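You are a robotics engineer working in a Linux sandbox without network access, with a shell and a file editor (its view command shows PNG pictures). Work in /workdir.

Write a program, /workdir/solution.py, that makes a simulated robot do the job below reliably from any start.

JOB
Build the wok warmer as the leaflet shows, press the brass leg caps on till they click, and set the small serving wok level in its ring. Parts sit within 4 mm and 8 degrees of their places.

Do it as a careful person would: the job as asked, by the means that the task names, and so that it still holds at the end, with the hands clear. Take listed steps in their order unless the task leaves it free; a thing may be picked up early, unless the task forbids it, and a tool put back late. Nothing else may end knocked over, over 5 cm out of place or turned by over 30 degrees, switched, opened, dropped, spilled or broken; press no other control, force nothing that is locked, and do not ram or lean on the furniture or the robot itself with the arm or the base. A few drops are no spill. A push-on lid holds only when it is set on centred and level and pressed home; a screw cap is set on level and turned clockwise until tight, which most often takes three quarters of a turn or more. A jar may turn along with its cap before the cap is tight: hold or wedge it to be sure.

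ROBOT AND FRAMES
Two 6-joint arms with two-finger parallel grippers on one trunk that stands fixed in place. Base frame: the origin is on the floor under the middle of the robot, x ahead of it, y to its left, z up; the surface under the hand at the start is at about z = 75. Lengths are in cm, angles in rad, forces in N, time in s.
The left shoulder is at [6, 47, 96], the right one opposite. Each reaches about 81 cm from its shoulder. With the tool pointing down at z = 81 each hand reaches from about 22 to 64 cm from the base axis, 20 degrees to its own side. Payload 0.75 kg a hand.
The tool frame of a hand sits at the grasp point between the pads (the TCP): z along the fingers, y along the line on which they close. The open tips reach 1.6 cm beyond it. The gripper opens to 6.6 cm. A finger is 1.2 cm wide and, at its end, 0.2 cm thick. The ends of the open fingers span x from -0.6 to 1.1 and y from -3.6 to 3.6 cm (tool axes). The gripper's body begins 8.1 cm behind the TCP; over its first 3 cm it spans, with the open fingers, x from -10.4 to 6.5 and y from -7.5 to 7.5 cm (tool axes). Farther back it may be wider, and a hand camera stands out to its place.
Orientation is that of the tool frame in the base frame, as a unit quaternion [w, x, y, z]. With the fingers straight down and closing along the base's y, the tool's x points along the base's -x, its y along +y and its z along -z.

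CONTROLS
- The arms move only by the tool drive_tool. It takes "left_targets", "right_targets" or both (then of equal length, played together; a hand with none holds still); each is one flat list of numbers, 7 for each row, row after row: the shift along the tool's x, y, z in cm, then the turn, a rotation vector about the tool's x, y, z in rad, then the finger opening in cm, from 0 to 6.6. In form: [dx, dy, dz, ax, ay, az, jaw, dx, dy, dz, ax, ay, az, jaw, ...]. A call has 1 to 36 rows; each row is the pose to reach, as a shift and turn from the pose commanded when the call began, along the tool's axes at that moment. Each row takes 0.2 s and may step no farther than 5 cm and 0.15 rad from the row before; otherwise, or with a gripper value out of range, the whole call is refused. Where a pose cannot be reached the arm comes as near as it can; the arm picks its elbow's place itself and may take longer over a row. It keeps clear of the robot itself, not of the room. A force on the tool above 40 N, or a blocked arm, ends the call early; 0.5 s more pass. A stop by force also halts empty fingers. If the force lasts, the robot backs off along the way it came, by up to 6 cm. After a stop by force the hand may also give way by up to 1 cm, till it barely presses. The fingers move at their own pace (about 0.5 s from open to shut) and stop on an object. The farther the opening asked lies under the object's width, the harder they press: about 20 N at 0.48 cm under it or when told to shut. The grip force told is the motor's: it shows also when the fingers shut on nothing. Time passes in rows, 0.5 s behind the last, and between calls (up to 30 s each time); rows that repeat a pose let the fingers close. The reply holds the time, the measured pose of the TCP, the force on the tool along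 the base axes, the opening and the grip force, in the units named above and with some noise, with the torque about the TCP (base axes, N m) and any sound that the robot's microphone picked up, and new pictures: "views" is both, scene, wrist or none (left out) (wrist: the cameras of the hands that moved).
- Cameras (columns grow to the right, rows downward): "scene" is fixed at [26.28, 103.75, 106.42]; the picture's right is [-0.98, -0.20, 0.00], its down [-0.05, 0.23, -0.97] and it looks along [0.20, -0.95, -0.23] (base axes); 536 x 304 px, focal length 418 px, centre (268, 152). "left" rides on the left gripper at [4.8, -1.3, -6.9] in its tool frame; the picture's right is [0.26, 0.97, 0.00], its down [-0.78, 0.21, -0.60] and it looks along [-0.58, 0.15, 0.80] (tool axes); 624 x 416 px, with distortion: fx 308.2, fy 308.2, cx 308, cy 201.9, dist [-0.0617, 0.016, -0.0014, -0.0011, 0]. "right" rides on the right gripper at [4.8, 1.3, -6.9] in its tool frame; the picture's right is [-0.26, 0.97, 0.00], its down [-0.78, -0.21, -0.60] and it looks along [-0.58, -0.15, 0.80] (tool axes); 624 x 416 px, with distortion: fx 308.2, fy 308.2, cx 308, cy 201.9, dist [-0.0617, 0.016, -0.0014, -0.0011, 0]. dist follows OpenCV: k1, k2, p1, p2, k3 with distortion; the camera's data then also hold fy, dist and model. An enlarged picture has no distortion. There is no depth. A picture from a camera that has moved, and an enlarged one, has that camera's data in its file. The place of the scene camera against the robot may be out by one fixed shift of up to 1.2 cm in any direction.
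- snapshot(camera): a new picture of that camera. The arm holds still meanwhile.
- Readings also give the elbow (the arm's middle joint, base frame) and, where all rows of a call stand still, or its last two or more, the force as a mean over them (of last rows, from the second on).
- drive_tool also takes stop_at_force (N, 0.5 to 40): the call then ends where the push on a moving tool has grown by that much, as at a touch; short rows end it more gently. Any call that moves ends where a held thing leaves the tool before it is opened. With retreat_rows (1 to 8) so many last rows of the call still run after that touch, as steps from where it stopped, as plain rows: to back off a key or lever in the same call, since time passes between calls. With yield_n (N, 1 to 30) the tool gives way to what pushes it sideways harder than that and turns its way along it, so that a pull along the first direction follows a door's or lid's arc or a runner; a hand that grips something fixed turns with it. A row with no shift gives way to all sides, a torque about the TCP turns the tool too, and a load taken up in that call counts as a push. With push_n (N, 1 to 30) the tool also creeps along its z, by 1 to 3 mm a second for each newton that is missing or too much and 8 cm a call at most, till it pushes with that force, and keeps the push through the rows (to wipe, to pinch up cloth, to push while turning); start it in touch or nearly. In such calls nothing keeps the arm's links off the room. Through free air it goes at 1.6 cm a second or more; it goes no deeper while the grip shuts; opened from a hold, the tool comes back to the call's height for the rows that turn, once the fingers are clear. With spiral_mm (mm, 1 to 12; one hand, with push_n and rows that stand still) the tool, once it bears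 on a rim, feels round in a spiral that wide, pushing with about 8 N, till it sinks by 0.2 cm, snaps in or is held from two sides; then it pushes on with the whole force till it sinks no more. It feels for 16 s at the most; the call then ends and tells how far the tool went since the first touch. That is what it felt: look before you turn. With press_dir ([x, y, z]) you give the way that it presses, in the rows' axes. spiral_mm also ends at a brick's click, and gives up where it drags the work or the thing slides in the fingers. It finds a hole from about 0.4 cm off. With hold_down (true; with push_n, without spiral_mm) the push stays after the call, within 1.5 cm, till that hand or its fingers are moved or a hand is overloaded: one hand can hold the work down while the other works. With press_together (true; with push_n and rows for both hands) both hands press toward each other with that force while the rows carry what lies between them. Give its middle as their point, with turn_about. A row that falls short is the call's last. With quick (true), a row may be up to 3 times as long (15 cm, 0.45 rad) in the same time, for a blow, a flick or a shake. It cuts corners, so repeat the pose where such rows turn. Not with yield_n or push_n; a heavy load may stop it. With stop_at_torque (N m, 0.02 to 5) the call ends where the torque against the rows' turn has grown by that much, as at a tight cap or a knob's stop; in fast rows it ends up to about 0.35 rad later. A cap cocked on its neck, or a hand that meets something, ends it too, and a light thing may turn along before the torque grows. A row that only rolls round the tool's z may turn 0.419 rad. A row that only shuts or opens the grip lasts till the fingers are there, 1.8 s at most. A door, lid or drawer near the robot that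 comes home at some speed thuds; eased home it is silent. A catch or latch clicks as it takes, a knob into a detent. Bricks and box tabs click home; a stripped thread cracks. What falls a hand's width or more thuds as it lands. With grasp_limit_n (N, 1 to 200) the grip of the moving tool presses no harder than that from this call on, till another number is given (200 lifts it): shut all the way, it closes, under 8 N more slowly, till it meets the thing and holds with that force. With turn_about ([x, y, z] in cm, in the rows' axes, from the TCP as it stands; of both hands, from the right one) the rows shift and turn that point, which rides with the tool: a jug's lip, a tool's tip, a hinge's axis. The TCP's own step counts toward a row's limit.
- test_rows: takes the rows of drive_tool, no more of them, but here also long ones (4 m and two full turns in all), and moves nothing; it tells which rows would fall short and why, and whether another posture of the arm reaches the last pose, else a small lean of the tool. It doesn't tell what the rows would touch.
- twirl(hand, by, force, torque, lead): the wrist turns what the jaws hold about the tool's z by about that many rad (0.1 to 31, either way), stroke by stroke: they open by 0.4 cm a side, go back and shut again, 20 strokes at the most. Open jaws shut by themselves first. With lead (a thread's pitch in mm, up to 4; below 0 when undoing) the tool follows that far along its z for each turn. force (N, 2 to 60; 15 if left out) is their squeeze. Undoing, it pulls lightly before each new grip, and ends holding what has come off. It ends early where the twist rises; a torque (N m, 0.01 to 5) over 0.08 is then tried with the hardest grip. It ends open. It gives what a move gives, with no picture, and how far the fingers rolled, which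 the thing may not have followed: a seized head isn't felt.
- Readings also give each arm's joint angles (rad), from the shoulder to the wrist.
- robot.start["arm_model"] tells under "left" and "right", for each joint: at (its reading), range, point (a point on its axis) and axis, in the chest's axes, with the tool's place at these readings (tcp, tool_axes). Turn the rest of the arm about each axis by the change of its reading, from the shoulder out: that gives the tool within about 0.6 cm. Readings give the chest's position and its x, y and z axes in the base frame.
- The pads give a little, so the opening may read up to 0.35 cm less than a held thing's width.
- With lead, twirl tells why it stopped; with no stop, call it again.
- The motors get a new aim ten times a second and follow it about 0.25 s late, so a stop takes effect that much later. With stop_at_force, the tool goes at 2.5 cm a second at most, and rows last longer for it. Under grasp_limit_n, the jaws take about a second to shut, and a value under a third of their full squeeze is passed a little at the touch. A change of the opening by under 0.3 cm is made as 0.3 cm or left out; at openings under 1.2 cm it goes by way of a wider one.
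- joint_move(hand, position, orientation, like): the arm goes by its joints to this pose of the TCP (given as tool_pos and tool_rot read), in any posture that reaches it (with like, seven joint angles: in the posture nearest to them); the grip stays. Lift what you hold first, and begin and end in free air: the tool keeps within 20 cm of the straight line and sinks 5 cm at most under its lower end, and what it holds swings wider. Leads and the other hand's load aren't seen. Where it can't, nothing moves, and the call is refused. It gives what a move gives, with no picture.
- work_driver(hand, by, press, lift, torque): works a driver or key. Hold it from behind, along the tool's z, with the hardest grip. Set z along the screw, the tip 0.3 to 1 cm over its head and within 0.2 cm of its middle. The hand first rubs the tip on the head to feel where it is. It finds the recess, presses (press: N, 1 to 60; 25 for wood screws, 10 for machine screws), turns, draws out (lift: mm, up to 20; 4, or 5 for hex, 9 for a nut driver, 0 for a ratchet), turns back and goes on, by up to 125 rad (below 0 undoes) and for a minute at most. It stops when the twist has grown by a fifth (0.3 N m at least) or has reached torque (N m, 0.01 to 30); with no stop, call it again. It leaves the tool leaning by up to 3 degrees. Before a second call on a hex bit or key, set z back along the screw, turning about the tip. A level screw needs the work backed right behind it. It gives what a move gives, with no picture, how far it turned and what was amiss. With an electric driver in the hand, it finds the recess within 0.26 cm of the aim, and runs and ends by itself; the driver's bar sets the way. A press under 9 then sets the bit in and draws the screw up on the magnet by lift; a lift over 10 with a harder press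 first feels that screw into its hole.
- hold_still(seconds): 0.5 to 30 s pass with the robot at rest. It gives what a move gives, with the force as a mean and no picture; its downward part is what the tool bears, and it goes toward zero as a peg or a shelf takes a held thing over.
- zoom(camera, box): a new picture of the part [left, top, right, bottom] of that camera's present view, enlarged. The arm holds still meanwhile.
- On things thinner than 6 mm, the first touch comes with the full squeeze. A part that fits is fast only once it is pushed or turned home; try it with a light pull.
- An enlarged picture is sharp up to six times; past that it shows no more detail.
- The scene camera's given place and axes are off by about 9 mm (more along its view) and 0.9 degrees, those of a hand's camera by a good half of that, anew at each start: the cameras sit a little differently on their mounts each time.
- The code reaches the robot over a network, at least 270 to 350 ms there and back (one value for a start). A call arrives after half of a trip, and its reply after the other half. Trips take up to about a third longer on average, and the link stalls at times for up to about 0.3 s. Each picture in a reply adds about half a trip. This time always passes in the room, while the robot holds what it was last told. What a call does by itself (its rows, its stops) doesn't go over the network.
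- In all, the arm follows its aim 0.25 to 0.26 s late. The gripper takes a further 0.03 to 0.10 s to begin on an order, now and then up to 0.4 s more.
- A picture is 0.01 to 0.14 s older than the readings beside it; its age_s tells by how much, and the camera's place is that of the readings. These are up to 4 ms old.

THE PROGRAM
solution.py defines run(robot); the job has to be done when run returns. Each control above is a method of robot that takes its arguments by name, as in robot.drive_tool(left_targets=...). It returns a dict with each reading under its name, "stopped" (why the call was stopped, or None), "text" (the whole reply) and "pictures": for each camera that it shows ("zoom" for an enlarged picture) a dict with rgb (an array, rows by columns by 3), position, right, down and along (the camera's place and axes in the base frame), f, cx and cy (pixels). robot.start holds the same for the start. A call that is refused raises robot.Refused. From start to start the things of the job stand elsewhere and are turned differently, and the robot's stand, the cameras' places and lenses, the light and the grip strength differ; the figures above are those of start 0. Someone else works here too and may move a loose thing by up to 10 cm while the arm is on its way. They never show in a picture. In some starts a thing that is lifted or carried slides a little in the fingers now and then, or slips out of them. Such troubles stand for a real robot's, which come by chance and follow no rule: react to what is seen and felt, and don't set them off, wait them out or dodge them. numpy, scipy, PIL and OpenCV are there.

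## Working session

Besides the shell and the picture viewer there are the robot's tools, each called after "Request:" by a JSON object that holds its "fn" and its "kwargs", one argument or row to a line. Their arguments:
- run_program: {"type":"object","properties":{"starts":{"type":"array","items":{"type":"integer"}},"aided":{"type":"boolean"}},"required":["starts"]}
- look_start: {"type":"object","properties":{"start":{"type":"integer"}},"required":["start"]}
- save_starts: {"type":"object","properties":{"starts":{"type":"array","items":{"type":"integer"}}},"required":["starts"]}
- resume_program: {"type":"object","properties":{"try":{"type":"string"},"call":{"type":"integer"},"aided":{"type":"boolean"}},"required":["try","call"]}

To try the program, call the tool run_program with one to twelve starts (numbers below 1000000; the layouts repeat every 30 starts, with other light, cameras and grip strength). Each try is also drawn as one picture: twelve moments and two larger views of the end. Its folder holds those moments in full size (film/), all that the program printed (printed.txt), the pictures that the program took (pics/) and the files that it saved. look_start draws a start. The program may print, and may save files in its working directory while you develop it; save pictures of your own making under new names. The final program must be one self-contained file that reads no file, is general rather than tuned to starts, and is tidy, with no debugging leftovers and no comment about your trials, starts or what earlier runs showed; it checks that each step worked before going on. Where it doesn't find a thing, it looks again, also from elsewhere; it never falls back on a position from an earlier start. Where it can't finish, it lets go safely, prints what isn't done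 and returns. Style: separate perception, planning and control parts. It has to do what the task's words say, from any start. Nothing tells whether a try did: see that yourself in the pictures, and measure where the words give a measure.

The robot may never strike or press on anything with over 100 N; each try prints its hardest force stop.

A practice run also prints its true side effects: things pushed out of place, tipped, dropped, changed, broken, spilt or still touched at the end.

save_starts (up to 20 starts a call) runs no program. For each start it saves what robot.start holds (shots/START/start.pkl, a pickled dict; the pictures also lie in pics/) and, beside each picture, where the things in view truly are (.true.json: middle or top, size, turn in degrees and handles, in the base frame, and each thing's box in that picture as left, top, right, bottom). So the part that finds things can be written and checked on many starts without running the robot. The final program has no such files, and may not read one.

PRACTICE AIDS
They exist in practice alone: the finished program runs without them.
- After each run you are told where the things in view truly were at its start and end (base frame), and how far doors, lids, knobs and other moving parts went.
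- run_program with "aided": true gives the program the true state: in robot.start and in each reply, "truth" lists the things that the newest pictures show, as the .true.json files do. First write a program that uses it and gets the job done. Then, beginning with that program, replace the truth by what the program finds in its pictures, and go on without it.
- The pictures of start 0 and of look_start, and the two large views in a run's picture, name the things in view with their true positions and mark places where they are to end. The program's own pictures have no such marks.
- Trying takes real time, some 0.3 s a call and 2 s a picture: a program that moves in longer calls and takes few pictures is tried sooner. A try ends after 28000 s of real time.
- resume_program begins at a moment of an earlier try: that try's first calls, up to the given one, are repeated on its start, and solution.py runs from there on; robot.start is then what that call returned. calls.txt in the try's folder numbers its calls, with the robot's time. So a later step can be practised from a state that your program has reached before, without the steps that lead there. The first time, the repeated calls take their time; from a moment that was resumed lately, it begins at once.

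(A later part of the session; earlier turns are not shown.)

Request:
{"fn": "run_program", "kwargs": {
  "starts": [88,90,91,92,93,94]
}}

```text
start 88: the program ran to its end; ended at 1788 s after 882 calls; force stops 0; side effects: none; picture: runs/032_start88/film.png
truly, at the start (base frame, cm): iron warmer base middle [50.6, -0.9, 76.1], turned -90.0 degrees; burner holder middle [46.3, -22.5, 77.2], turned -90.0 degrees; blue fuel cell middle [38.2, -19.0, 77.6], turned -161.0 degrees; brass flame collar middle [47.5, -30.9, 76.5], turned -82.0 degrees; green wind plate middle [56.8, -24.5, 78.7], turned 0.0 degrees; green wind plate middle [56.8, -31.5, 78.7], turned 0.0 degrees; green wind plate middle [56.8, -38.5, 78.7], turned 0.0 degrees; warmer leg middle [65.8, -22.5, 80.6], turned -90.0 degrees; warmer leg middle [65.8, -28.5, 80.6], turned -90.0 degrees; warmer leg middle [65.8, -34.5, 80.6], turned -90.0 degrees; warmer leg middle [65.8, -40.5, 80.6], turned -90.0 degrees; black wok ring middle [44.7, 24.6, 77.4], turned -93.0 degrees; small serving wok middle [65.2, 23.6, 79.0], turned -93.0 degrees; brass leg cap middle [35.8, -33.7, 76.6], turned -61.0 degrees; brass leg cap middle [33.7, -45.6, 75.8], turned -46.0 degrees; brass leg cap middle [37.3, -25.7, 76.6], turned 143.0 degrees
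truly, at the end (base frame, cm): iron warmer base middle [43.0, -4.9, 76.1], turned -98.0 degrees; burner holder middle [42.9, -5.0, 77.3], turned -68.0 degrees; green wind plate middle [48.7, -5.7, 78.8], turned 82.0 degrees; green wind plate middle [42.1, -10.6, 78.8], turned -8.0 degrees; warmer leg middle [36.8, -9.5, 80.7], turned -83.0 degrees; warmer leg middle [47.7, -11.1, 80.7], turned -65.0 degrees; warmer leg middle [38.3, 1.3, 80.7], turned -68.0 degrees; black wok ring middle [43.0, -4.9, 84.1], turned 172.0 degrees; small serving wok middle [43.0, -4.9, 86.6], turned -97.0 degrees; brass leg cap middle [47.7, -11.1, 85.1], turned -38.0 degrees; brass leg cap middle [36.8, -9.5, 85.1], turned 164.0 degrees; brass leg cap middle [38.3, 1.3, 85.1], turned -175.0 degrees; warmer parts board middle [51.8, -31.5, 76.0], turned -90.0 degrees; serving wok board middle [54.7, 24.1, 76.0], turned -93.0 degrees; brass thumb nut middle [50.3, 62.5, 75.7], turned -90.0 degrees; folded work t-shirt middle [53.2, -62.9, 77.9], turned -89.0 degrees

start 90: the program ran to its end; ended at 2008 s after 885 calls; force stops 0; side effects: none; picture: runs/032_start90/film.png
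truly, at the start (base frame, cm): iron warmer base middle [43.5, 17.0, 76.1], turned 16.0 degrees; burner holder middle [41.6, -2.5, 77.2], turned -87.0 degrees; blue fuel cell middle [42.0, -11.4, 77.6], turned -87.0 degrees; brass flame collar middle [35.4, -20.5, 76.5], turned 162.0 degrees; green wind plate middle [52.2, -4.0, 78.7], turned 3.0 degrees; green wind plate middle [52.5, -10.9, 78.7], turned 3.0 degrees; green wind plate middle [52.8, -17.9, 78.7], turned 3.0 degrees; warmer leg middle [61.1, -1.5, 80.6], turned -87.0 degrees; warmer leg middle [61.3, -7.5, 80.6], turned -87.0 degrees; warmer leg middle [61.6, -13.5, 80.6], turned -87.0 degrees; warmer leg middle [61.9, -19.5, 80.6], turned -87.0 degrees; black wok ring middle [36.5, 43.5, 77.4], turned -89.0 degrees; small serving wok middle [57.0, 44.0, 79.0], turned -89.0 degrees; brass leg cap middle [33.7, -11.4, 76.6], turned 150.0 degrees; brass leg cap middle [26.7, -1.1, 75.7], turned 151.0 degrees; brass leg cap middle [28.6, -10.1, 75.7], turned -47.0 degrees
truly, at the end (base frame, cm): iron warmer base middle [39.3, 13.4, 76.1], turned 10.0 degrees; burner holder middle [39.4, 13.3, 77.3], turned -77.0 degrees; green wind plate middle [45.0, 14.5, 78.8], turned 101.0 degrees; green wind plate middle [33.6, 12.3, 78.8], turned 100.0 degrees; warmer leg middle [33.0, 17.8, 80.7], turned -33.0 degrees; warmer leg middle [34.9, 7.1, 80.7], turned -34.0 degrees; warmer leg middle [45.7, 8.9, 80.7], turned -48.0 degrees; black wok ring middle [39.4, 13.4, 84.1], turned -170.0 degrees; small serving wok middle [39.3, 13.3, 86.6], turned -169.0 degrees; brass leg cap middle [34.9, 7.1, 85.1], turned 140.0 degrees; brass leg cap middle [33.0, 17.8, 85.1], turned -149.0 degrees; folded work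 t-shirt middle [48.2, -42.9, 77.9], turned -89.0 degrees; serving wok board middle [46.5, 43.7, 76.0], turned -89.0 degrees; folded work t-shirt middle [48.7, -42.2, 76.0], turned -91.0 degrees; warmer parts board middle [47.5, -11.2, 76.0], turned -87.0 degrees

start 91: the program ran to its end; ended at 1803 s after 906 calls; force stops 0; side effects: none; picture: runs/032_start91/film.png
truly, at the start (base frame, cm): iron warmer base middle [47.2, 6.4, 76.1], turned -88.0 degrees; burner holder middle [46.0, -8.8, 77.2], turned -73.0 degrees; blue fuel cell middle [38.2, -14.3, 77.6], turned 79.0 degrees; brass flame collar middle [32.0, -31.5, 76.5], turned 130.0 degrees; green wind plate middle [51.3, -14.3, 78.7], turned 3.0 degrees; green wind plate middle [51.6, -21.3, 78.7], turned 3.0 degrees; green wind plate middle [52.0, -28.3, 78.7], turned 3.0 degrees; warmer leg middle [60.2, -11.9, 80.6], turned -87.0 degrees; warmer leg middle [60.5, -17.9, 80.6], turned -87.0 degrees; warmer leg middle [60.8, -23.9, 80.6], turned -87.0 degrees; warmer leg middle [61.0, -29.9, 80.6], turned -87.0 degrees; black wok ring middle [38.7, 33.0, 77.4], turned -89.0 degrees; small serving wok middle [59.2, 33.4, 79.0], turned -89.0 degrees; brass leg cap middle [49.9, -24.2, 76.6], turned 167.0 degrees; brass leg cap middle [57.3, -14.1, 76.6], turned 170.0 degrees; brass leg cap middle [30.0, -21.4, 76.6], turned -138.0 degrees
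truly, at the end (base frame, cm): iron warmer base middle [36.8, 3.2, 76.1], turned -88.0 degrees; burner holder middle [36.7, 3.2, 77.3], turned -86.0 degrees; blue fuel cell middle [36.7, 3.2, 78.0], turned 97.0 degrees; brass flame collar middle [36.7, 3.2, 79.4], turned 42.0 degrees; green wind plate middle [42.6, 3.4, 78.8], turned 92.0 degrees; green wind plate middle [36.9, -2.7, 78.8], turned 2.0 degrees; warmer leg middle [42.1, 8.8, 80.7], turned -73.0 degrees; warmer leg middle [31.4, -2.5, 80.7], turned -43.0 degrees; warmer leg middle [42.4, -2.1, 80.7], turned -58.0 degrees; black wok ring middle [36.8, 3.1, 84.1], turned -178.0 degrees; small serving wok middle [36.7, 3.2, 86.5], turned -88.0 degrees; brass leg cap middle [42.4, -2.1, 85.1], turned 155.0 degrees; brass leg cap middle [42.0, 8.8, 85.2], turned -143.0 degrees; brass leg cap middle [31.4, -2.5, 85.1], turned -122.0 degrees; brass leg cap middle [31.1, 8.5, 85.1], turned -4.0 degrees; serving wok board middle [48.7, 33.2, 76.0], turned -89.0 degrees

start 92: the program ran to its end; ended at 2031 s after 915 calls; force stops 0; side effects: none; picture: runs/032_start92/film.png
truly, at the start (base frame, cm): iron warmer base middle [46.7, 11.8, 76.1], turned -175.0 degrees; burner holder middle [31.2, -13.6, 77.2], turned 174.0 degrees; blue fuel cell middle [38.6, -11.7, 77.6], turned -166.0 degrees; brass flame collar middle [29.1, -26.1, 76.5], turned -89.0 degrees; green wind plate middle [51.8, -9.5, 78.7], turned 0.0 degrees; green wind plate middle [51.8, -16.5, 78.7], turned 0.0 degrees; green wind plate middle [51.8, -23.5, 78.7], turned 0.0 degrees; warmer leg middle [60.8, -7.5, 80.6], turned -90.0 degrees; warmer leg middle [60.8, -13.5, 80.6], turned -90.0 degrees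; warmer leg middle [60.8, -19.5, 80.6], turned -90.0 degrees; warmer leg middle [60.8, -25.5, 80.6], turned -90.0 degrees; black wok ring middle [39.5, 37.9, 77.4], turned -92.0 degrees; small serving wok middle [60.0, 37.3, 79.0], turned -92.0 degrees; brass leg cap middle [40.3, -18.3, 76.6], turned -55.0 degrees; brass leg cap middle [54.3, -19.5, 76.6], turned -81.0 degrees; brass leg cap middle [46.6, -32.2, 75.7], turned -115.0 degrees
truly, at the end (base frame, cm): iron warmer base middle [36.7, 9.2, 76.1], turned -175.0 degrees; green wind plate middle [30.9, 8.8, 78.8], turned 95.0 degrees; green wind plate middle [37.0, 3.4, 78.8], turned 5.0 degrees; warmer leg middle [30.7, 14.3, 80.7], turned -24.0 degrees; warmer leg middle [31.6, 3.4, 80.7], turned -39.0 degrees; black wok ring middle [36.7, 9.2, 84.1], turned -85.0 degrees; small serving wok middle [36.6, 9.2, 86.6], turned -174.0 degrees; brass leg cap middle [30.7, 14.3, 85.1], turned -76.0 degrees; brass leg cap middle [31.6, 3.4, 85.1], turned 162.0 degrees; folded work t-shirt middle [48.2, -47.9, 77.9], turned -89.0 degrees; serving wok board middle [49.5, 37.6, 76.0], turned -92.0 degrees; folded work t-shirt middle [48.7, -47.3, 76.0], turned -91.0 degrees; warmer parts board middle [46.8, -16.5, 76.0], turned -90.0 degrees

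start 93: the program ran to its end; ended at 1988 s after 950 calls; force stops 0; side effects: none; picture: runs/032_start93/film.png
truly, at the start (base frame, cm): iron warmer base middle [47.0, 6.2, 76.1], turned -92.0 degrees; burner holder middle [38.1, -8.9, 77.2], turned -173.0 degrees; blue fuel cell middle [43.7, -20.9, 77.6], turned -89.0 degrees; brass flame collar middle [43.1, -31.3, 76.5], turned -31.0 degrees; green wind plate middle [54.1, -13.7, 78.7], turned 1.0 degrees; green wind plate middle [54.2, -20.7, 78.7], turned 1.0 degrees; green wind plate middle [54.4, -27.7, 78.7], turned 1.0 degrees; warmer leg middle [63.0, -11.5, 80.6], turned -89.0 degrees; warmer leg middle [63.2, -17.5, 80.6], turned -89.0 degrees; warmer leg middle [63.3, -23.5, 80.6], turned -89.0 degrees; warmer leg middle [63.4, -29.5, 80.6], turned -89.0 degrees; black wok ring middle [36.8, 33.5, 77.4], turned -87.0 degrees; small serving wok middle [57.3, 34.4, 79.0], turned -87.0 degrees; brass leg cap middle [28.6, -24.2, 75.7], turned 1.0 degrees; brass leg cap middle [34.4, -23.5, 76.6], turned 87.0 degrees; brass leg cap middle [29.3, -16.0, 75.7], turned -122.0 degrees
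truly, at the end (base frame, cm): iron warmer base middle [37.8, 5.2, 76.1], turned -79.0 degrees; burner holder middle [37.8, 5.2, 77.3], turned -179.0 degrees; blue fuel cell middle [37.8, 5.3, 78.0], turned -78.0 degrees; brass flame collar middle [37.9, 5.3, 79.4], turned -20.0 degrees; green wind plate middle [43.5, 6.3, 78.8], turned 101.0 degrees; green wind plate middle [38.9, -0.5, 78.8], turned 11.0 degrees; warmer leg middle [33.4, -1.2, 80.7], turned -34.0 degrees; warmer leg middle [44.2, 0.8, 80.7], turned -48.0 degrees; warmer leg middle [31.4, 9.6, 80.7], turned -17.0 degrees; black wok ring middle [37.8, 5.2, 84.1], turned -169.0 degrees; small serving wok middle [37.8, 5.2, 86.5], turned -79.0 degrees; brass leg cap middle [44.2, 0.8, 85.2], turned 50.0 degrees; brass leg cap middle [33.4, -1.3, 85.1], turned 78.0 degrees; brass leg cap middle [31.4, 9.6, 85.1], turned 9.0 degrees; serving wok board middle [46.8, 33.9, 76.0], turned -87.0 degrees; folded work t-shirt middle [48.2, -52.9, 77.9], turned -89.0 degrees

start 94: the program ran to its end; ended at 1829 s after 920 calls; force stops 0; side effects: none; picture: runs/032_start94/film.png
truly, at the start (base frame, cm): iron warmer base middle [46.9, 7.3, 76.1], turned -98.0 degrees; burner holder middle [43.0, -13.0, 77.2], turned -88.0 degrees; blue fuel cell middle [43.8, -20.6, 77.6], turned 1.0 degrees; brass flame collar middle [40.5, -29.4, 76.5], turned 89.0 degrees; green wind plate middle [55.8, -13.6, 78.7], turned 0.0 degrees; green wind plate middle [55.8, -20.6, 78.7], turned 0.0 degrees; green wind plate middle [55.8, -27.6, 78.7], turned 0.0 degrees; warmer leg middle [64.8, -11.6, 80.6], turned -90.0 degrees; warmer leg middle [64.8, -17.6, 80.6], turned -90.0 degrees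; warmer leg middle [64.8, -23.6, 80.6], turned -90.0 degrees; warmer leg middle [64.8, -29.6, 80.6], turned -90.0 degrees; black wok ring middle [37.6, 33.8, 77.4], turned -88.0 degrees; small serving wok middle [58.1, 34.5, 79.0], turned -88.0 degrees; brass leg cap middle [37.2, -7.8, 76.6], turned -173.0 degrees; brass leg cap middle [50.0, -14.7, 76.6], turned 65.0 degrees; brass leg cap middle [34.0, -18.5, 76.6], turned 127.0 degrees
truly, at the end (base frame, cm): iron warmer base middle [39.7, 4.1, 76.1], turned -85.0 degrees; burner holder middle [39.8, 4.1, 77.3], turned -83.0 degrees; blue fuel cell middle [39.7, 4.2, 78.0], turned 20.0 degrees; brass flame collar middle [39.7, 4.2, 79.4], turned 152.0 degrees; green wind plate middle [39.2, 9.8, 78.8], turned 5.0 degrees; green wind plate middle [45.5, 4.6, 78.8], turned 95.0 degrees; green wind plate middle [40.1, -1.7, 78.8], turned 5.0 degrees; warmer leg middle [44.7, 10.0, 80.7], turned -70.0 degrees; warmer leg middle [34.6, -1.9, 80.7], turned -83.0 degrees; warmer leg middle [45.6, -0.9, 80.7], turned -55.0 degrees; black wok ring middle [39.7, 4.1, 84.1], turned -175.0 degrees; small serving wok middle [39.8, 4.1, 86.6], turned -85.0 degrees; brass leg cap middle [34.6, -1.9, 85.1], turned 178.0 degrees; brass leg cap middle [44.7, 10.0, 85.1], turned -108.0 degrees; brass leg cap middle [45.6, -0.9, 85.1], turned 72.0 degrees; serving wok board middle [47.6, 34.2, 76.0], turned -88.0 degrees
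```

```bash
cd /workdir; wc -c runs/032_*/printed.txt; cat > dev/endsheet.py <<'E'
import glob,os,sys,cv2,numpy as np
ims=[]
for d in sorted(glob.glob('/workdir/runs/%s_*'%sys.argv[1])):
    z=sorted(glob.glob(d+'/pics/*_zoom.png'),key=lambda f:int(os.path.basename(f).split('_')[0]))
    row=[]
    for f in (z[-6],z[-1]):
        im=cv2.resize((255*(cv2.imread(f)/255.)**.65).astype(np.uint8),(420,280))
        cv2.putText(im,d.split('_')[-1]+' '+os.path.basename(f),(4,16),0,.55,(0,255,255),1);row.append(im)
    ims.append(np.hstack(row))
while len(ims)%2: ims.append(0*ims[0])
cv2.imwrite('/workdir/m.png',np.vstack([np.hstack(ims[k:k+2]) for k in range(0,len(ims),2)]))
E
python dev/endsheet.py 032
```

```text
0 runs/032_start88/printed.txt
0 runs/032_start90/printed.txt
0 runs/032_start91/printed.txt
0 runs/032_start92/printed.txt
0 runs/032_start93/printed.txt
0 runs/032_start94/printed.txt
0 total
```

View /workdir/m.png

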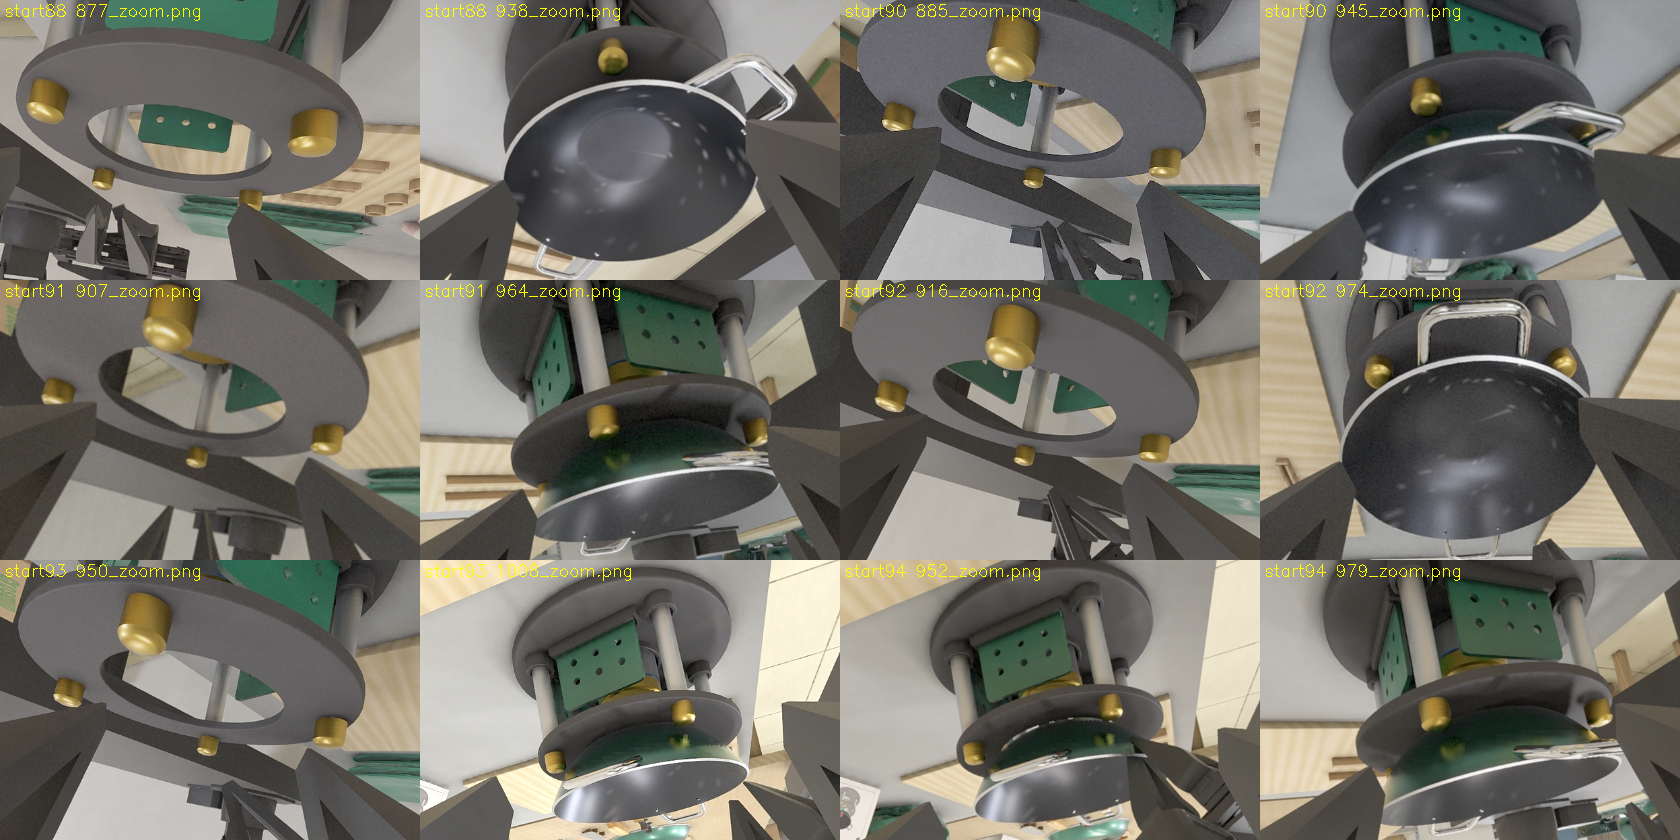

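Request:
{"fn": "run_program", "kwargs": {
  "starts": [95,96,97,98,113,119]
}}

```text
start 95: the program ran to its end; ended at 1816 s after 937 calls; force stops 0; side effects: none; picture: runs/033_start95/film.png
truly, at the start (base frame, cm): iron warmer base middle [54.2, -1.6, 76.1], turned -84.0 degrees; burner holder middle [35.0, -20.9, 77.2], turned 84.0 degrees; blue fuel cell middle [44.9, -29.7, 77.6], turned -101.0 degrees; brass flame collar middle [46.9, -37.7, 76.5], turned -100.0 degrees; green wind plate middle [55.9, -23.7, 78.7], turned -1.0 degrees; green wind plate middle [55.8, -30.7, 78.7], turned -1.0 degrees; green wind plate middle [55.7, -37.7, 78.7], turned -1.0 degrees; warmer leg middle [64.9, -21.8, 80.6], turned -91.0 degrees; warmer leg middle [64.8, -27.8, 80.6], turned -91.0 degrees; warmer leg middle [64.8, -33.8, 80.6], turned -91.0 degrees; warmer leg middle [64.7, -39.8, 80.6], turned -91.0 degrees; black wok ring middle [38.3, 24.0, 77.4], turned -90.0 degrees; small serving wok middle [58.8, 24.0, 79.0], turned -90.0 degrees; brass leg cap middle [53.5, -33.1, 76.6], turned 118.0 degrees; brass leg cap middle [34.1, -31.4, 76.6], turned 28.0 degrees; brass leg cap middle [60.9, -40.8, 76.6], turned 86.0 degrees
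truly, at the end (base frame, cm): iron warmer base middle [41.3, -5.5, 76.1], turned -83.0 degrees; burner holder middle [41.2, -5.5, 77.3], turned 91.0 degrees; blue fuel cell middle [41.2, -5.5, 78.0], turned -79.0 degrees; brass flame collar middle [41.2, -5.5, 79.4], turned -63.0 degrees; green wind plate middle [40.7, 0.3, 78.8], turned 7.0 degrees; green wind plate middle [41.9, -11.2, 78.8], turned 6.0 degrees; green wind plate middle [47.0, -4.8, 78.8], turned 97.0 degrees; warmer leg middle [36.4, -11.6, 80.7], turned -97.0 degrees; warmer leg middle [35.2, -0.6, 80.7], turned -50.0 degrees; warmer leg middle [47.4, -10.3, 80.7], turned -51.0 degrees; black wok ring middle [41.3, -5.5, 84.1], turned -83.0 degrees; small serving wok middle [41.4, -5.5, 86.6], turned -85.0 degrees; brass leg cap middle [35.2, -0.6, 85.1], turned 110.0 degrees; brass leg cap middle [47.4, -10.3, 85.1], turned 34.0 degrees; brass leg cap middle [36.4, -11.6, 85.1], turned -58.0 degrees; serving wok board middle [48.3, 24.0, 76.0], turned -90.0 degrees

start 96: the program ran to its end; ended at 2218 s after 1070 calls; force stops 0; side effects: none; picture: runs/033_start96/film.png
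truly, at the start (base frame, cm): iron warmer base middle [41.4, 6.9, 76.1], turned -20.0 degrees; burner holder middle [41.3, -12.5, 77.2], turned -90.0 degrees; blue fuel cell middle [41.9, -30.5, 77.6], turned 14.0 degrees; brass flame collar middle [29.1, -28.9, 76.5], turned 141.0 degrees; green wind plate middle [51.8, -14.5, 78.7], turned 0.0 degrees; green wind plate middle [51.8, -21.5, 78.7], turned 0.0 degrees; green wind plate middle [51.8, -28.5, 78.7], turned 0.0 degrees; warmer leg middle [60.8, -12.5, 80.6], turned -90.0 degrees; warmer leg middle [60.8, -18.5, 80.6], turned -90.0 degrees; warmer leg middle [60.8, -24.5, 80.6], turned -90.0 degrees; warmer leg middle [60.8, -30.5, 80.6], turned -90.0 degrees; black wok ring middle [36.7, 34.2, 77.4], turned -91.0 degrees; small serving wok middle [57.2, 33.8, 79.0], turned -91.0 degrees; brass leg cap middle [30.6, -10.2, 76.6], turned 77.0 degrees; brass leg cap middle [57.8, -11.4, 76.6], turned 175.0 degrees; brass leg cap middle [35.7, -9.0, 76.6], turned 3.0 degrees
truly, at the end (base frame, cm): iron warmer base middle [36.8, 4.3, 76.1], turned -19.0 degrees; burner holder middle [36.9, 4.2, 77.3], turned -92.0 degrees; blue fuel cell middle [36.9, 4.3, 78.0], turned 26.0 degrees; brass flame collar middle [36.9, 4.3, 79.4], turned 25.0 degrees; green wind plate middle [42.2, 2.3, 78.8], turned 71.0 degrees; green wind plate middle [31.4, 6.3, 78.8], turned 71.0 degrees; warmer leg middle [43.8, 7.6, 80.7], turned -46.0 degrees; warmer leg middle [29.8, 0.9, 80.7], turned -48.0 degrees; warmer leg middle [40.2, -2.7, 80.7], turned -64.0 degrees; black wok ring middle [36.8, 4.3, 84.1], turned -19.0 degrees; small serving wok middle [36.8, 4.2, 86.5], turned 161.0 degrees; brass leg cap middle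 [40.2, -2.7, 85.1], turned 74.0 degrees; brass leg cap middle [43.8, 7.6, 85.2], turned -145.0 degrees; brass leg cap middle [29.8, 0.9, 85.1], turned 107.0 degrees; serving wok board middle [46.7, 34.0, 76.0], turned -91.0 degrees; folded work t-shirt middle [48.3, -53.4, 77.9], turned -89.0 degrees

start 97: the program ran to its end; ended at 1991 s after 983 calls; force stops 0; side effects: none; picture: runs/033_start97/film.png
truly, at the start (base frame, cm): iron warmer base middle [48.2, 6.6, 76.1], turned 1.0 degrees; burner holder middle [42.4, -13.3, 77.2], turned 16.0 degrees; blue fuel cell middle [29.9, -18.7, 77.6], turned -156.0 degrees; brass flame collar middle [38.7, -31.8, 76.5], turned -57.0 degrees; green wind plate middle [51.8, -14.5, 78.7], turned 0.0 degrees; green wind plate middle [51.8, -21.5, 78.7], turned 0.0 degrees; green wind plate middle [51.8, -28.5, 78.7], turned 0.0 degrees; warmer leg middle [60.8, -12.5, 80.6], turned -90.0 degrees; warmer leg middle [60.8, -18.5, 80.6], turned -90.0 degrees; warmer leg middle [60.8, -24.5, 80.6], turned -90.0 degrees; warmer leg middle [60.8, -30.5, 80.6], turned -90.0 degrees; black wok ring middle [37.6, 32.2, 77.4], turned -92.0 degrees; small serving wok middle [58.1, 31.3, 79.0], turned -92.0 degrees; brass leg cap middle [36.1, -18.0, 76.6], turned -146.0 degrees; brass leg cap middle [43.2, -24.9, 76.6], turned -28.0 degrees; brass leg cap middle [34.3, -11.9, 76.6], turned -130.0 degrees
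truly, at the end (base frame, cm): iron warmer base middle [38.9, 3.6, 76.1], turned -3.0 degrees; burner holder middle [38.9, 3.6, 77.3], turned 28.0 degrees; blue fuel cell middle [38.8, 3.6, 78.0], turned -159.0 degrees; brass flame collar middle [38.8, 3.5, 79.4], turned -59.0 degrees; green wind plate middle [44.7, 3.3, 78.8], turned 88.0 degrees; green wind plate middle [33.1, 3.8, 78.8], turned 88.0 degrees; warmer leg middle [33.2, -1.7, 80.7], turned -47.0 degrees; warmer leg middle [44.6, 8.7, 80.7], turned -61.0 degrees; warmer leg middle [44.1, -2.2, 80.7], turned -62.0 degrees; black wok ring middle [38.9, 3.5, 84.1], turned 177.0 degrees; small serving wok middle [38.9, 3.5, 86.6], turned -180.0 degrees; brass leg cap middle [33.2, -1.7, 85.1], turned -132.0 degrees; brass leg cap middle [44.6, 8.7, 85.1], turned 64.0 degrees; brass leg cap middle [44.1, -2.2, 85.2], turned -15.0 degrees; serving wok board middle [47.6, 31.7, 76.0], turned -92.0 degrees; folded work t-shirt middle [48.2, -52.9, 77.9], turned -89.0 degrees

start 98: the program ran to its end; ended at 1921 s after 960 calls; force stops 0; side effects: none; picture: runs/033_start98/film.png
truly, at the start (base frame, cm): iron warmer base middle [57.9, 2.3, 76.1], turned -104.0 degrees; burner holder middle [41.3, -17.5, 77.2], turned -90.0 degrees; blue fuel cell middle [39.9, -25.1, 77.6], turned 145.0 degrees; brass flame collar middle [30.4, -29.1, 76.5], turned -139.0 degrees; green wind plate middle [51.8, -19.5, 78.7], turned 0.0 degrees; green wind plate middle [51.8, -26.5, 78.7], turned 0.0 degrees; green wind plate middle [51.8, -33.5, 78.7], turned 0.0 degrees; warmer leg middle [60.8, -17.5, 80.6], turned -90.0 degrees; warmer leg middle [60.8, -23.5, 80.6], turned -90.0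 degrees; warmer leg middle [60.8, -29.5, 80.6], turned -90.0 degrees; warmer leg middle [60.8, -35.5, 80.6], turned -90.0 degrees; black wok ring middle [36.8, 28.9, 77.4], turned -89.0 degrees; small serving wok middle [57.3, 29.4, 79.0], turned -89.0 degrees; brass leg cap middle [45.3, -33.8, 76.6], turned 33.0 degrees; brass leg cap middle [48.7, -36.7, 76.6], turned 58.0 degrees; brass leg cap middle [55.9, -37.0, 76.6], turned 103.0 degrees
truly, at the end (base frame, cm): iron warmer base middle [35.6, -1.7, 76.1], turned -89.0 degrees; burner holder middle [35.6, -1.7, 77.3], turned -60.0 degrees; blue fuel cell middle [35.6, -1.6, 78.0], turned 177.0 degrees; brass flame collar middle [35.6, -1.6, 79.4], turned -123.0 degrees; green wind plate middle [41.4, -1.6, 78.8], turned 91.0 degrees; green wind plate middle [35.6, 4.1, 78.8], turned 1.0 degrees; green wind plate middle [35.7, -7.2, 78.8], turned 1.0 degrees; warmer leg middle [30.3, -7.3, 80.7], turned -87.0 degrees; warmer leg middle [41.3, -7.1, 80.7], turned -56.0 degrees; warmer leg middle [41.0, 3.9, 80.7], turned -56.0 degrees; warmer leg middle [30.0, 3.7, 80.7], turned -56.0 degrees; black wok ring middle [35.7, -1.7, 84.1], turned -179.0 degrees; small serving wok middle [35.7, -1.8, 86.6], turned -87.0 degrees; brass leg cap middle [41.3, -7.1, 85.1], turned 66.0 degrees; brass leg cap middle [30.0, 3.7, 85.1], turned 111.0 degrees; brass leg cap middle [41.0, 3.9, 85.1], turned 160.0 degrees

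start 113: the program ran to its end; ended at 1813 s after 901 calls; force stops 0; side effects: none; picture: runs/033_start113/film.png
truly, at the start (base frame, cm): iron warmer base middle [59.9, 4.1, 76.1], turned 2.0 degrees; burner holder middle [43.4, -9.6, 77.2], turned -86.0 degrees; blue fuel cell middle [34.4, -18.9, 77.6], turned -110.0 degrees; brass flame collar middle [39.6, -29.5, 76.5], turned -117.0 degrees; green wind plate middle [51.8, -14.5, 78.7], turned 0.0 degrees; green wind plate middle [51.8, -21.5, 78.7], turned 0.0 degrees; green wind plate middle [51.8, -28.5, 78.7], turned 0.0 degrees; warmer leg middle [60.8, -12.5, 80.6], turned -90.0 degrees; warmer leg middle [60.8, -18.5, 80.6], turned -90.0 degrees; warmer leg middle [60.8, -24.5, 80.6], turned -90.0 degrees; warmer leg middle [60.8, -30.5, 80.6], turned -90.0 degrees; black wok ring middle [37.6, 31.9, 77.4], turned -83.0 degrees; small serving wok middle [58.0, 34.4, 79.0], turned -83.0 degrees; brass leg cap middle [54.2, -18.2, 76.6], turned 27.0 degrees; brass leg cap middle [29.4, -27.4, 76.6], turned 10.0 degrees; brass leg cap middle [32.7, -9.4, 76.6], turned -7.0 degrees
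truly, at the end (base frame, cm): iron warmer base middle [40.2, 3.9, 76.1], turned 6.0 degrees; burner holder middle [40.3, 4.0, 77.3], turned -82.0 degrees; blue fuel cell middle [40.3, 4.1, 78.0], turned -163.0 degrees; brass flame collar middle [40.4, 4.1, 79.4], turned -7.0 degrees; green wind plate middle [39.7, 9.7, 78.8], turned 6.0 degrees; green wind plate middle [46.0, 4.6, 78.8], turned 96.0 degrees; green wind plate middle [34.5, 3.4, 78.8], turned 96.0 degrees; warmer leg middle [45.2, 10.0, 80.7], turned -52.0 degrees; warmer leg middle [35.2, -2.1, 80.7], turned -39.0 degrees; warmer leg middle [46.2, -1.0, 80.7], turned -37.0 degrees; black wok ring middle [40.2, 3.9, 84.1], turned -174.0 degrees; small serving wok middle [40.2, 3.9, 86.6], turned -176.0 degrees; brass leg cap middle [46.2, -1.0, 85.1], turned -106.0 degrees; brass leg cap middle [45.2, 10.0, 85.1], turned -29.0 degrees; brass leg cap middle [35.2, -2.1, 85.1], turned 131.0 degrees; serving wok board middle [47.6, 33.1, 76.0], turned -83.0 degrees

start 119: the program ran to its end; ended at 1936 s after 979 calls; force stops 0; side effects: none; picture: runs/033_start119/film.png
truly, at the start (base frame, cm): iron warmer base middle [56.2, 1.5, 76.1], turned -170.0 degrees; burner holder middle [33.1, -14.4, 77.2], turned -157.0 degrees; blue fuel cell middle [41.3, -26.5, 77.6], turned -90.0 degrees; brass flame collar middle [42.9, -15.4, 76.5], turned 68.0 degrees; green wind plate middle [51.8, -19.5, 78.7], turned 0.0 degrees; green wind plate middle [51.8, -26.5, 78.7], turned 0.0 degrees; green wind plate middle [51.8, -33.5, 78.7], turned 0.0 degrees; warmer leg middle [60.8, -17.5, 80.6], turned -90.0 degrees; warmer leg middle [60.8, -23.5, 80.6], turned -90.0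 degrees; warmer leg middle [60.8, -29.5, 80.6], turned -90.0 degrees; warmer leg middle [60.8, -35.5, 80.6], turned -90.0 degrees; black wok ring middle [39.2, 29.1, 77.4], turned -90.0 degrees; small serving wok middle [59.7, 28.9, 79.0], turned -90.0 degrees; brass leg cap middle [32.7, -31.6, 76.6], turned 145.0 degrees; brass leg cap middle [56.8, -30.2, 76.6], turned -136.0 degrees; brass leg cap middle [47.6, -23.4, 76.6], turned -176.0 degrees
truly, at the end (base frame, cm): iron warmer base middle [35.9, 0.7, 76.1], turned -170.0 degrees; burner holder middle [35.8, 0.6, 77.3], turned -148.0 degrees; green wind plate middle [30.2, -0.3, 78.8], turned 100.0 degrees; green wind plate middle [41.6, 1.7, 78.8], turned 100.0 degrees; green wind plate middle [36.9, -5.0, 78.8], turned 10.0 degrees; warmer leg middle [31.4, -5.7, 80.7], turned -65.0 degrees; warmer leg middle [42.2, -3.8, 80.7], turned -48.0 degrees; warmer leg middle [29.5, 5.1, 80.7], turned -19.0 degrees; black wok ring middle [35.9, 0.7, 84.1], turned -80.0 degrees; small serving wok middle [35.9, 0.7, 86.6], turned -168.0 degrees; brass leg cap middle [31.4, -5.7, 85.1], turned 168.0 degrees; brass leg cap middle [29.5, 5.1, 85.1], turned -136.0 degrees; brass leg cap middle [42.2, -3.8, 85.1], turned 113.0 degrees; warmer parts board middle [46.8, -26.5, 76.0], turned -90.0 degrees; serving wok board middle [49.2, 29.0, 76.0], turned -90.0 degrees; folded work t-shirt middle [48.2, -57.9, 77.9], turned -89.0 degrees
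```

```bash
cd /workdir; wc -c runs/033_*/printed.txt; ls runs/033_start96; awk '{$1="";$2="";print}' runs/03[23]_*/calls.txt | sort | uniq -c | sort -rn | head; cmp solution.py final_032.py && echo same; python dev/endsheet.py 033; ls runs/033_start96/pics | head -5; cat runs/033_start96/pics/$(ls runs/033_start96/pics | grep json | sed -n 20p)
```

```text
0 runs/033_start113/printed.txt
0 runs/033_start119/printed.txt
0 runs/033_start95/printed.txt
0 runs/033_start96/printed.txt
0 runs/033_start97/printed.txt
0 runs/033_start98/printed.txt
0 total
calls.txt
film
film.png
pics
printed.txt
solution.py
  10057   s drive_tool
   1231   s zoom
same
000_left.json
000_left.png
000_right.json
000_right.png
000_scene.json
{"position": [43.74, -15.61, 99.49], "right": [-0.9426, 0.3335, 0.0131], "down": [0.2071, 0.5537, 0.8065], "along": [0.2618, 0.763, -0.5911], "f": 308.2, "cx": 308.0, "cy": 201.9, "fy": 308.2, "dist": [-0.0617, 0.016, -0.0014, -0.0011, 0], "model": "radial", "age_s": 0.04}
```

View /workdir/m.png

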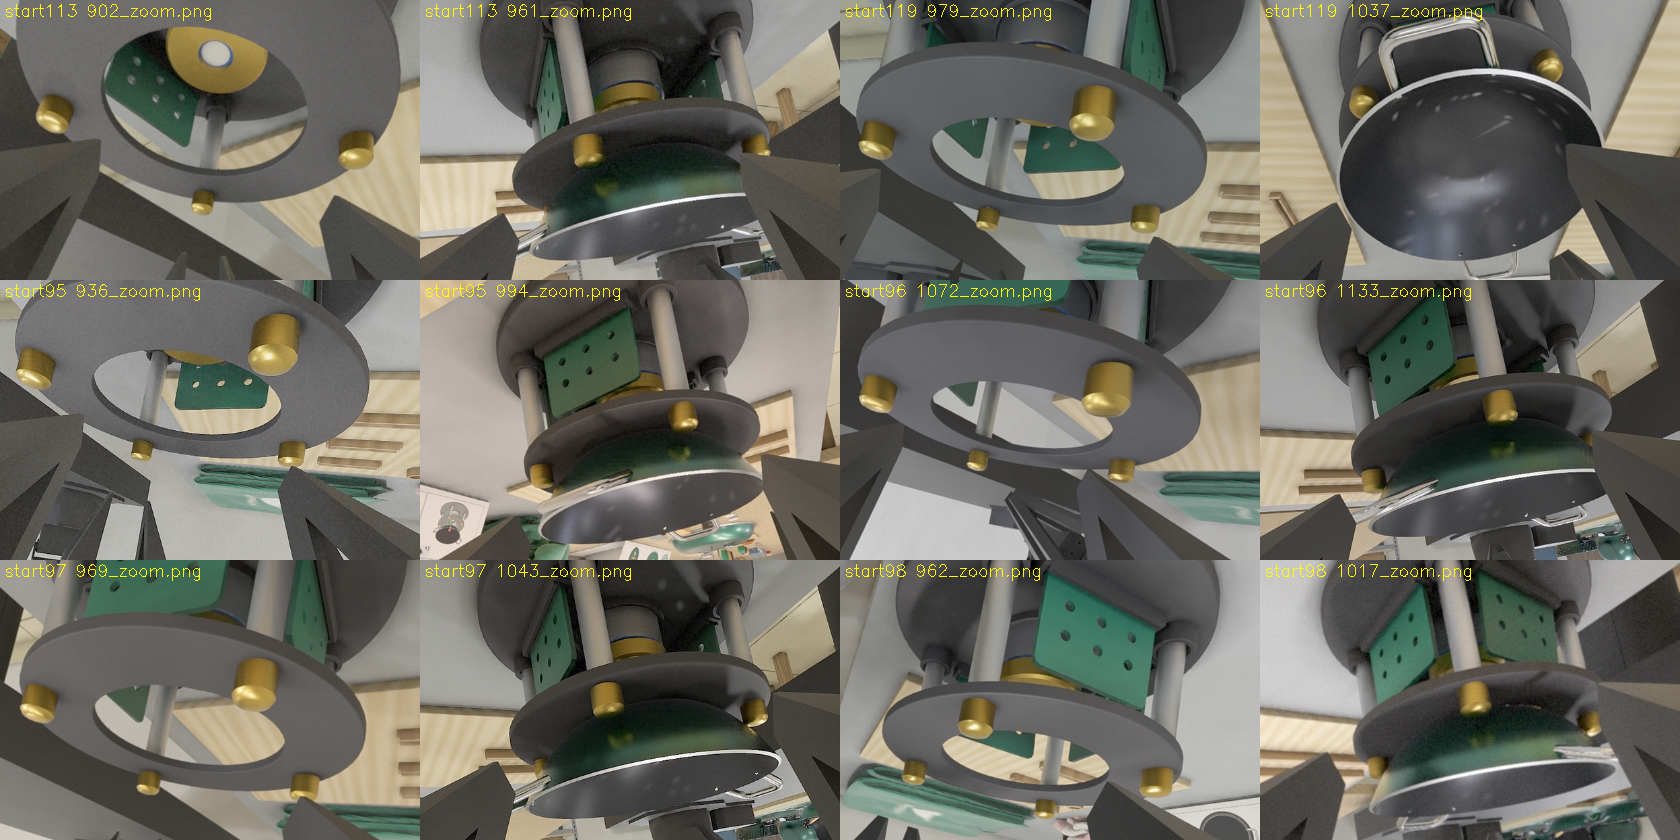

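```bash
cd /workdir; cat > dev/searches.py <<'E'
import glob,os,sys,json,cv2,numpy as np
out=[]
for d in sorted(glob.glob('/workdir/runs/03[123]_*')):
    F=[f for f in sorted(glob.glob(d+'/pics/*.png'),key=lambda f:int(os.path.basename(f).split('_')[0])) if not os.path.basename(f).startswith('000')]
    runs=[];cur=[]
    for f in F+['x_zoom.png']:
        if f.endswith('zoom.png'):
            if len(cur)>=5: runs.append(cur)
            cur=[]
        else: cur.append(f)
    n=lambda f:int(os.path.basename(f).split('_')[0])
    print(os.path.basename(d),[(n(r[0]),len(r)) for r in runs],'zooms',sum(f.endswith('zoom.png') for f in F))
E
python dev/searches.py
```

```text
031_start112 [(4, 30), (105, 26), (942, 12)] zooms 101
031_start76 [(3, 32), (113, 10), (947, 5)] zooms 108
031_start80 [(3, 32), (116, 10), (200, 9), (895, 5)] zooms 96
031_start81 [(3, 32), (114, 15), (856, 5)] zooms 92
031_start85 [(3, 32), (112, 12), (1090, 5)] zooms 120
031_start87 [(3, 32), (109, 14), (938, 5)] zooms 94
032_start88 [(3, 32), (109, 10), (881, 5)] zooms 96
032_start90 [(4, 32), (114, 10), (889, 5)] zooms 95
032_start91 [(3, 32), (115, 12), (910, 5)] zooms 100
032_start92 [(3, 32), (113, 12), (921, 5)] zooms 99
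032_start93 [(3, 32), (109, 13), (953, 5)] zooms 101
032_start94 [(3, 32), (112, 12), (857, 5)] zooms 100
033_start113 [(3, 32), (110, 16), (908, 5)] zooms 93
033_start119 [(3, 32), (109, 16), (982, 5)] zooms 108
033_start95 [(4, 32), (110, 12), (477, 9), (940, 5)] zooms 100
033_start96 [(3, 32), (115, 10), (1077, 5)] zooms 127
033_start97 [(3, 32), (112, 12), (973, 12)] zooms 108
033_start98 [(3, 32), (106, 16), (965, 5)] zooms 104
```

```bash
cd /workdir; sed -i 's/len(cur)>=5/len(cur)>=4/; s/03\[123\]/03[23]/' dev/searches.py; python dev/searches.py; python - <<'E'
import glob,os,cv2,numpy as np
def row(d,a,b,k=6):
    F=[f for f in sorted(glob.glob('/workdir/runs/%s/pics/*.png'%d),key=lambda f:int(os.path.basename(f).split('_')[0])) if a<=int(os.path.basename(f).split('_')[0])<=b]
    F=F[:3]+F[-3:] if len(F)>6 else F
    ims=[]
    for f in F:
        im=cv2.resize((255*(cv2.imread(f)/255.)**.7).astype(np.uint8),(312,208));cv2.putText(im,d[9:]+' '+os.path.basename(f),(4,16),0,.5,(0,255,255),1);ims.append(im)
    return np.hstack(ims+[0*ims[0]]*(k-len(ims)))
cv2.imwrite('/workdir/m.png',np.vstack([row('033_start95',455,484),row('033_start95',485,505),row('033_start97',973,990),row('033_start97',990,1010)]))
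E
```

```text
032_start88 [(3, 32), (109, 10), (881, 5)] zooms 96
032_start90 [(4, 32), (114, 10), (809, 4), (889, 5)] zooms 95
032_start91 [(3, 32), (115, 12), (910, 5)] zooms 100
032_start92 [(3, 32), (113, 12), (279, 4), (730, 4), (921, 5)] zooms 99
032_start93 [(3, 32), (109, 13), (953, 5)] zooms 101
032_start94 [(3, 32), (112, 12), (857, 5)] zooms 100
033_start113 [(3, 32), (110, 16), (908, 5)] zooms 93
033_start119 [(3, 32), (109, 16), (982, 5)] zooms 108
033_start95 [(4, 32), (110, 12), (477, 9), (940, 5)] zooms 100
033_start96 [(3, 32), (115, 10), (283, 4), (950, 4), (1077, 5)] zooms 127
033_start97 [(3, 32), (112, 12), (973, 12)] zooms 108
033_start98 [(3, 32), (106, 16), (965, 5)] zooms 104
```

View /workdir/m.png

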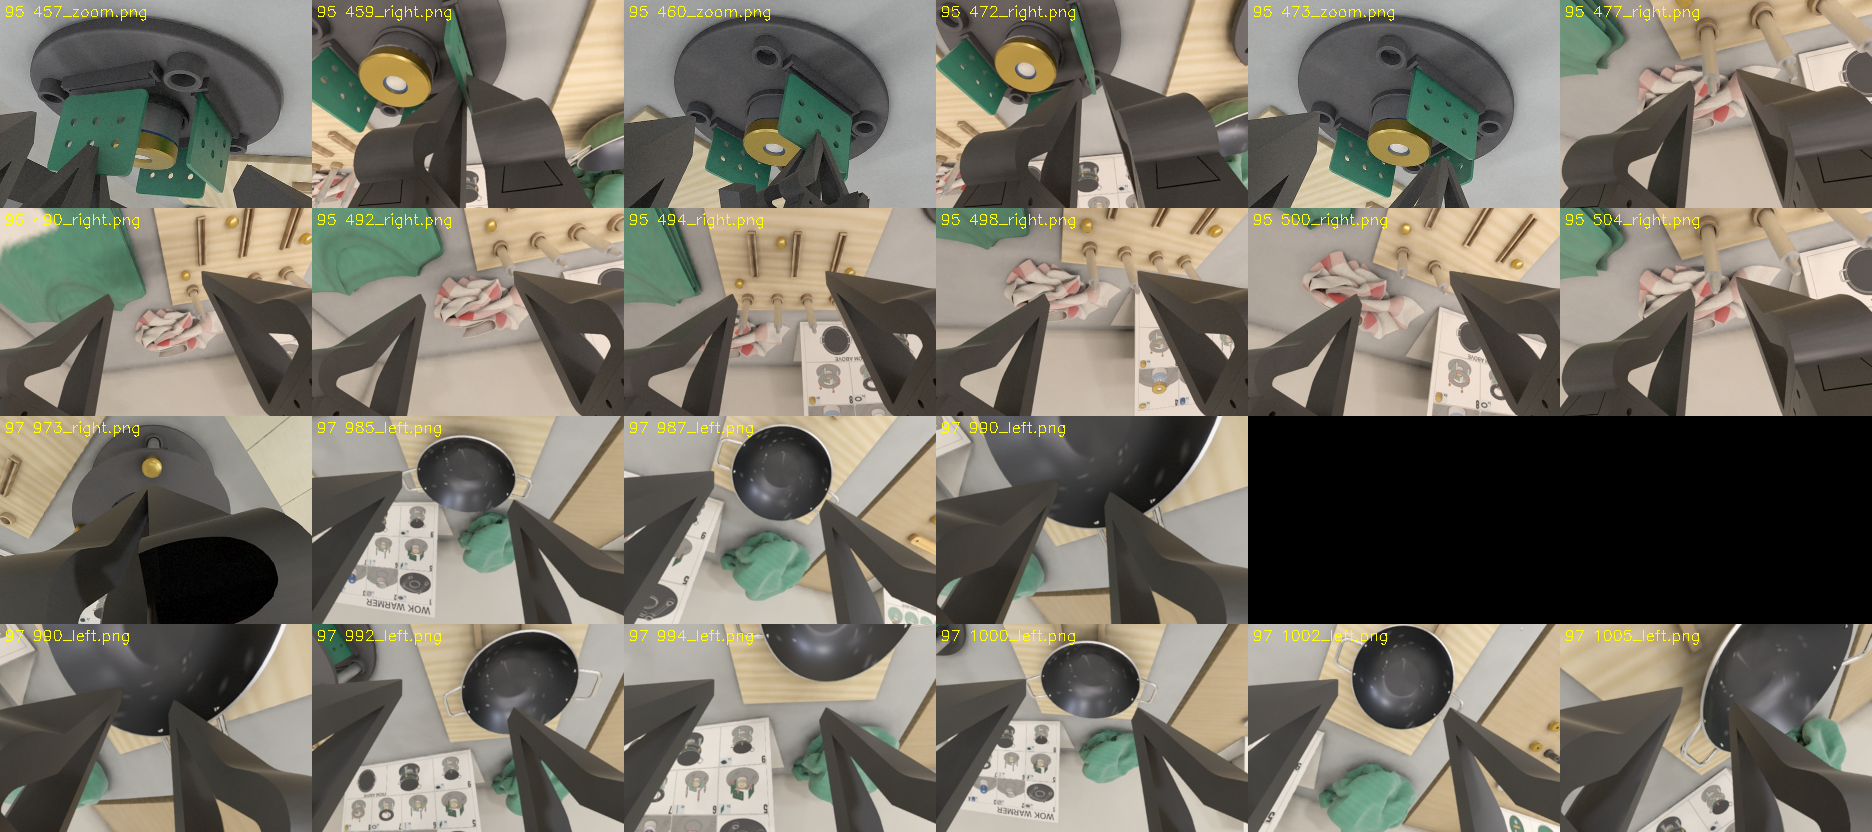

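```bash
cd /workdir; python - <<'E'
import glob,os,cv2,numpy as np
n=lambda f:int(os.path.basename(f).split('_')[0])
def row(d,a):
    F=sorted(glob.glob('/workdir/runs/%s/pics/*.png'%d),key=n);i=[n(f) for f in F].index(a)
    ims=[]
    for f in F[i-1:i+5]:
        im=cv2.resize((255*(cv2.imread(f)/255.)**.7).astype(np.uint8),(312,208));cv2.putText(im,d[9:]+' '+os.path.basename(f),(4,16),0,.5,(0,255,255),1);ims.append(im)
    return np.hstack(ims)
cv2.imwrite('/workdir/m.png',np.vstack([row(*a) for a in(('032_start90',809),('032_start92',279),('032_start92',730),('033_start96',283),('033_start96',950))]))
E
```

```text
(no output)
```

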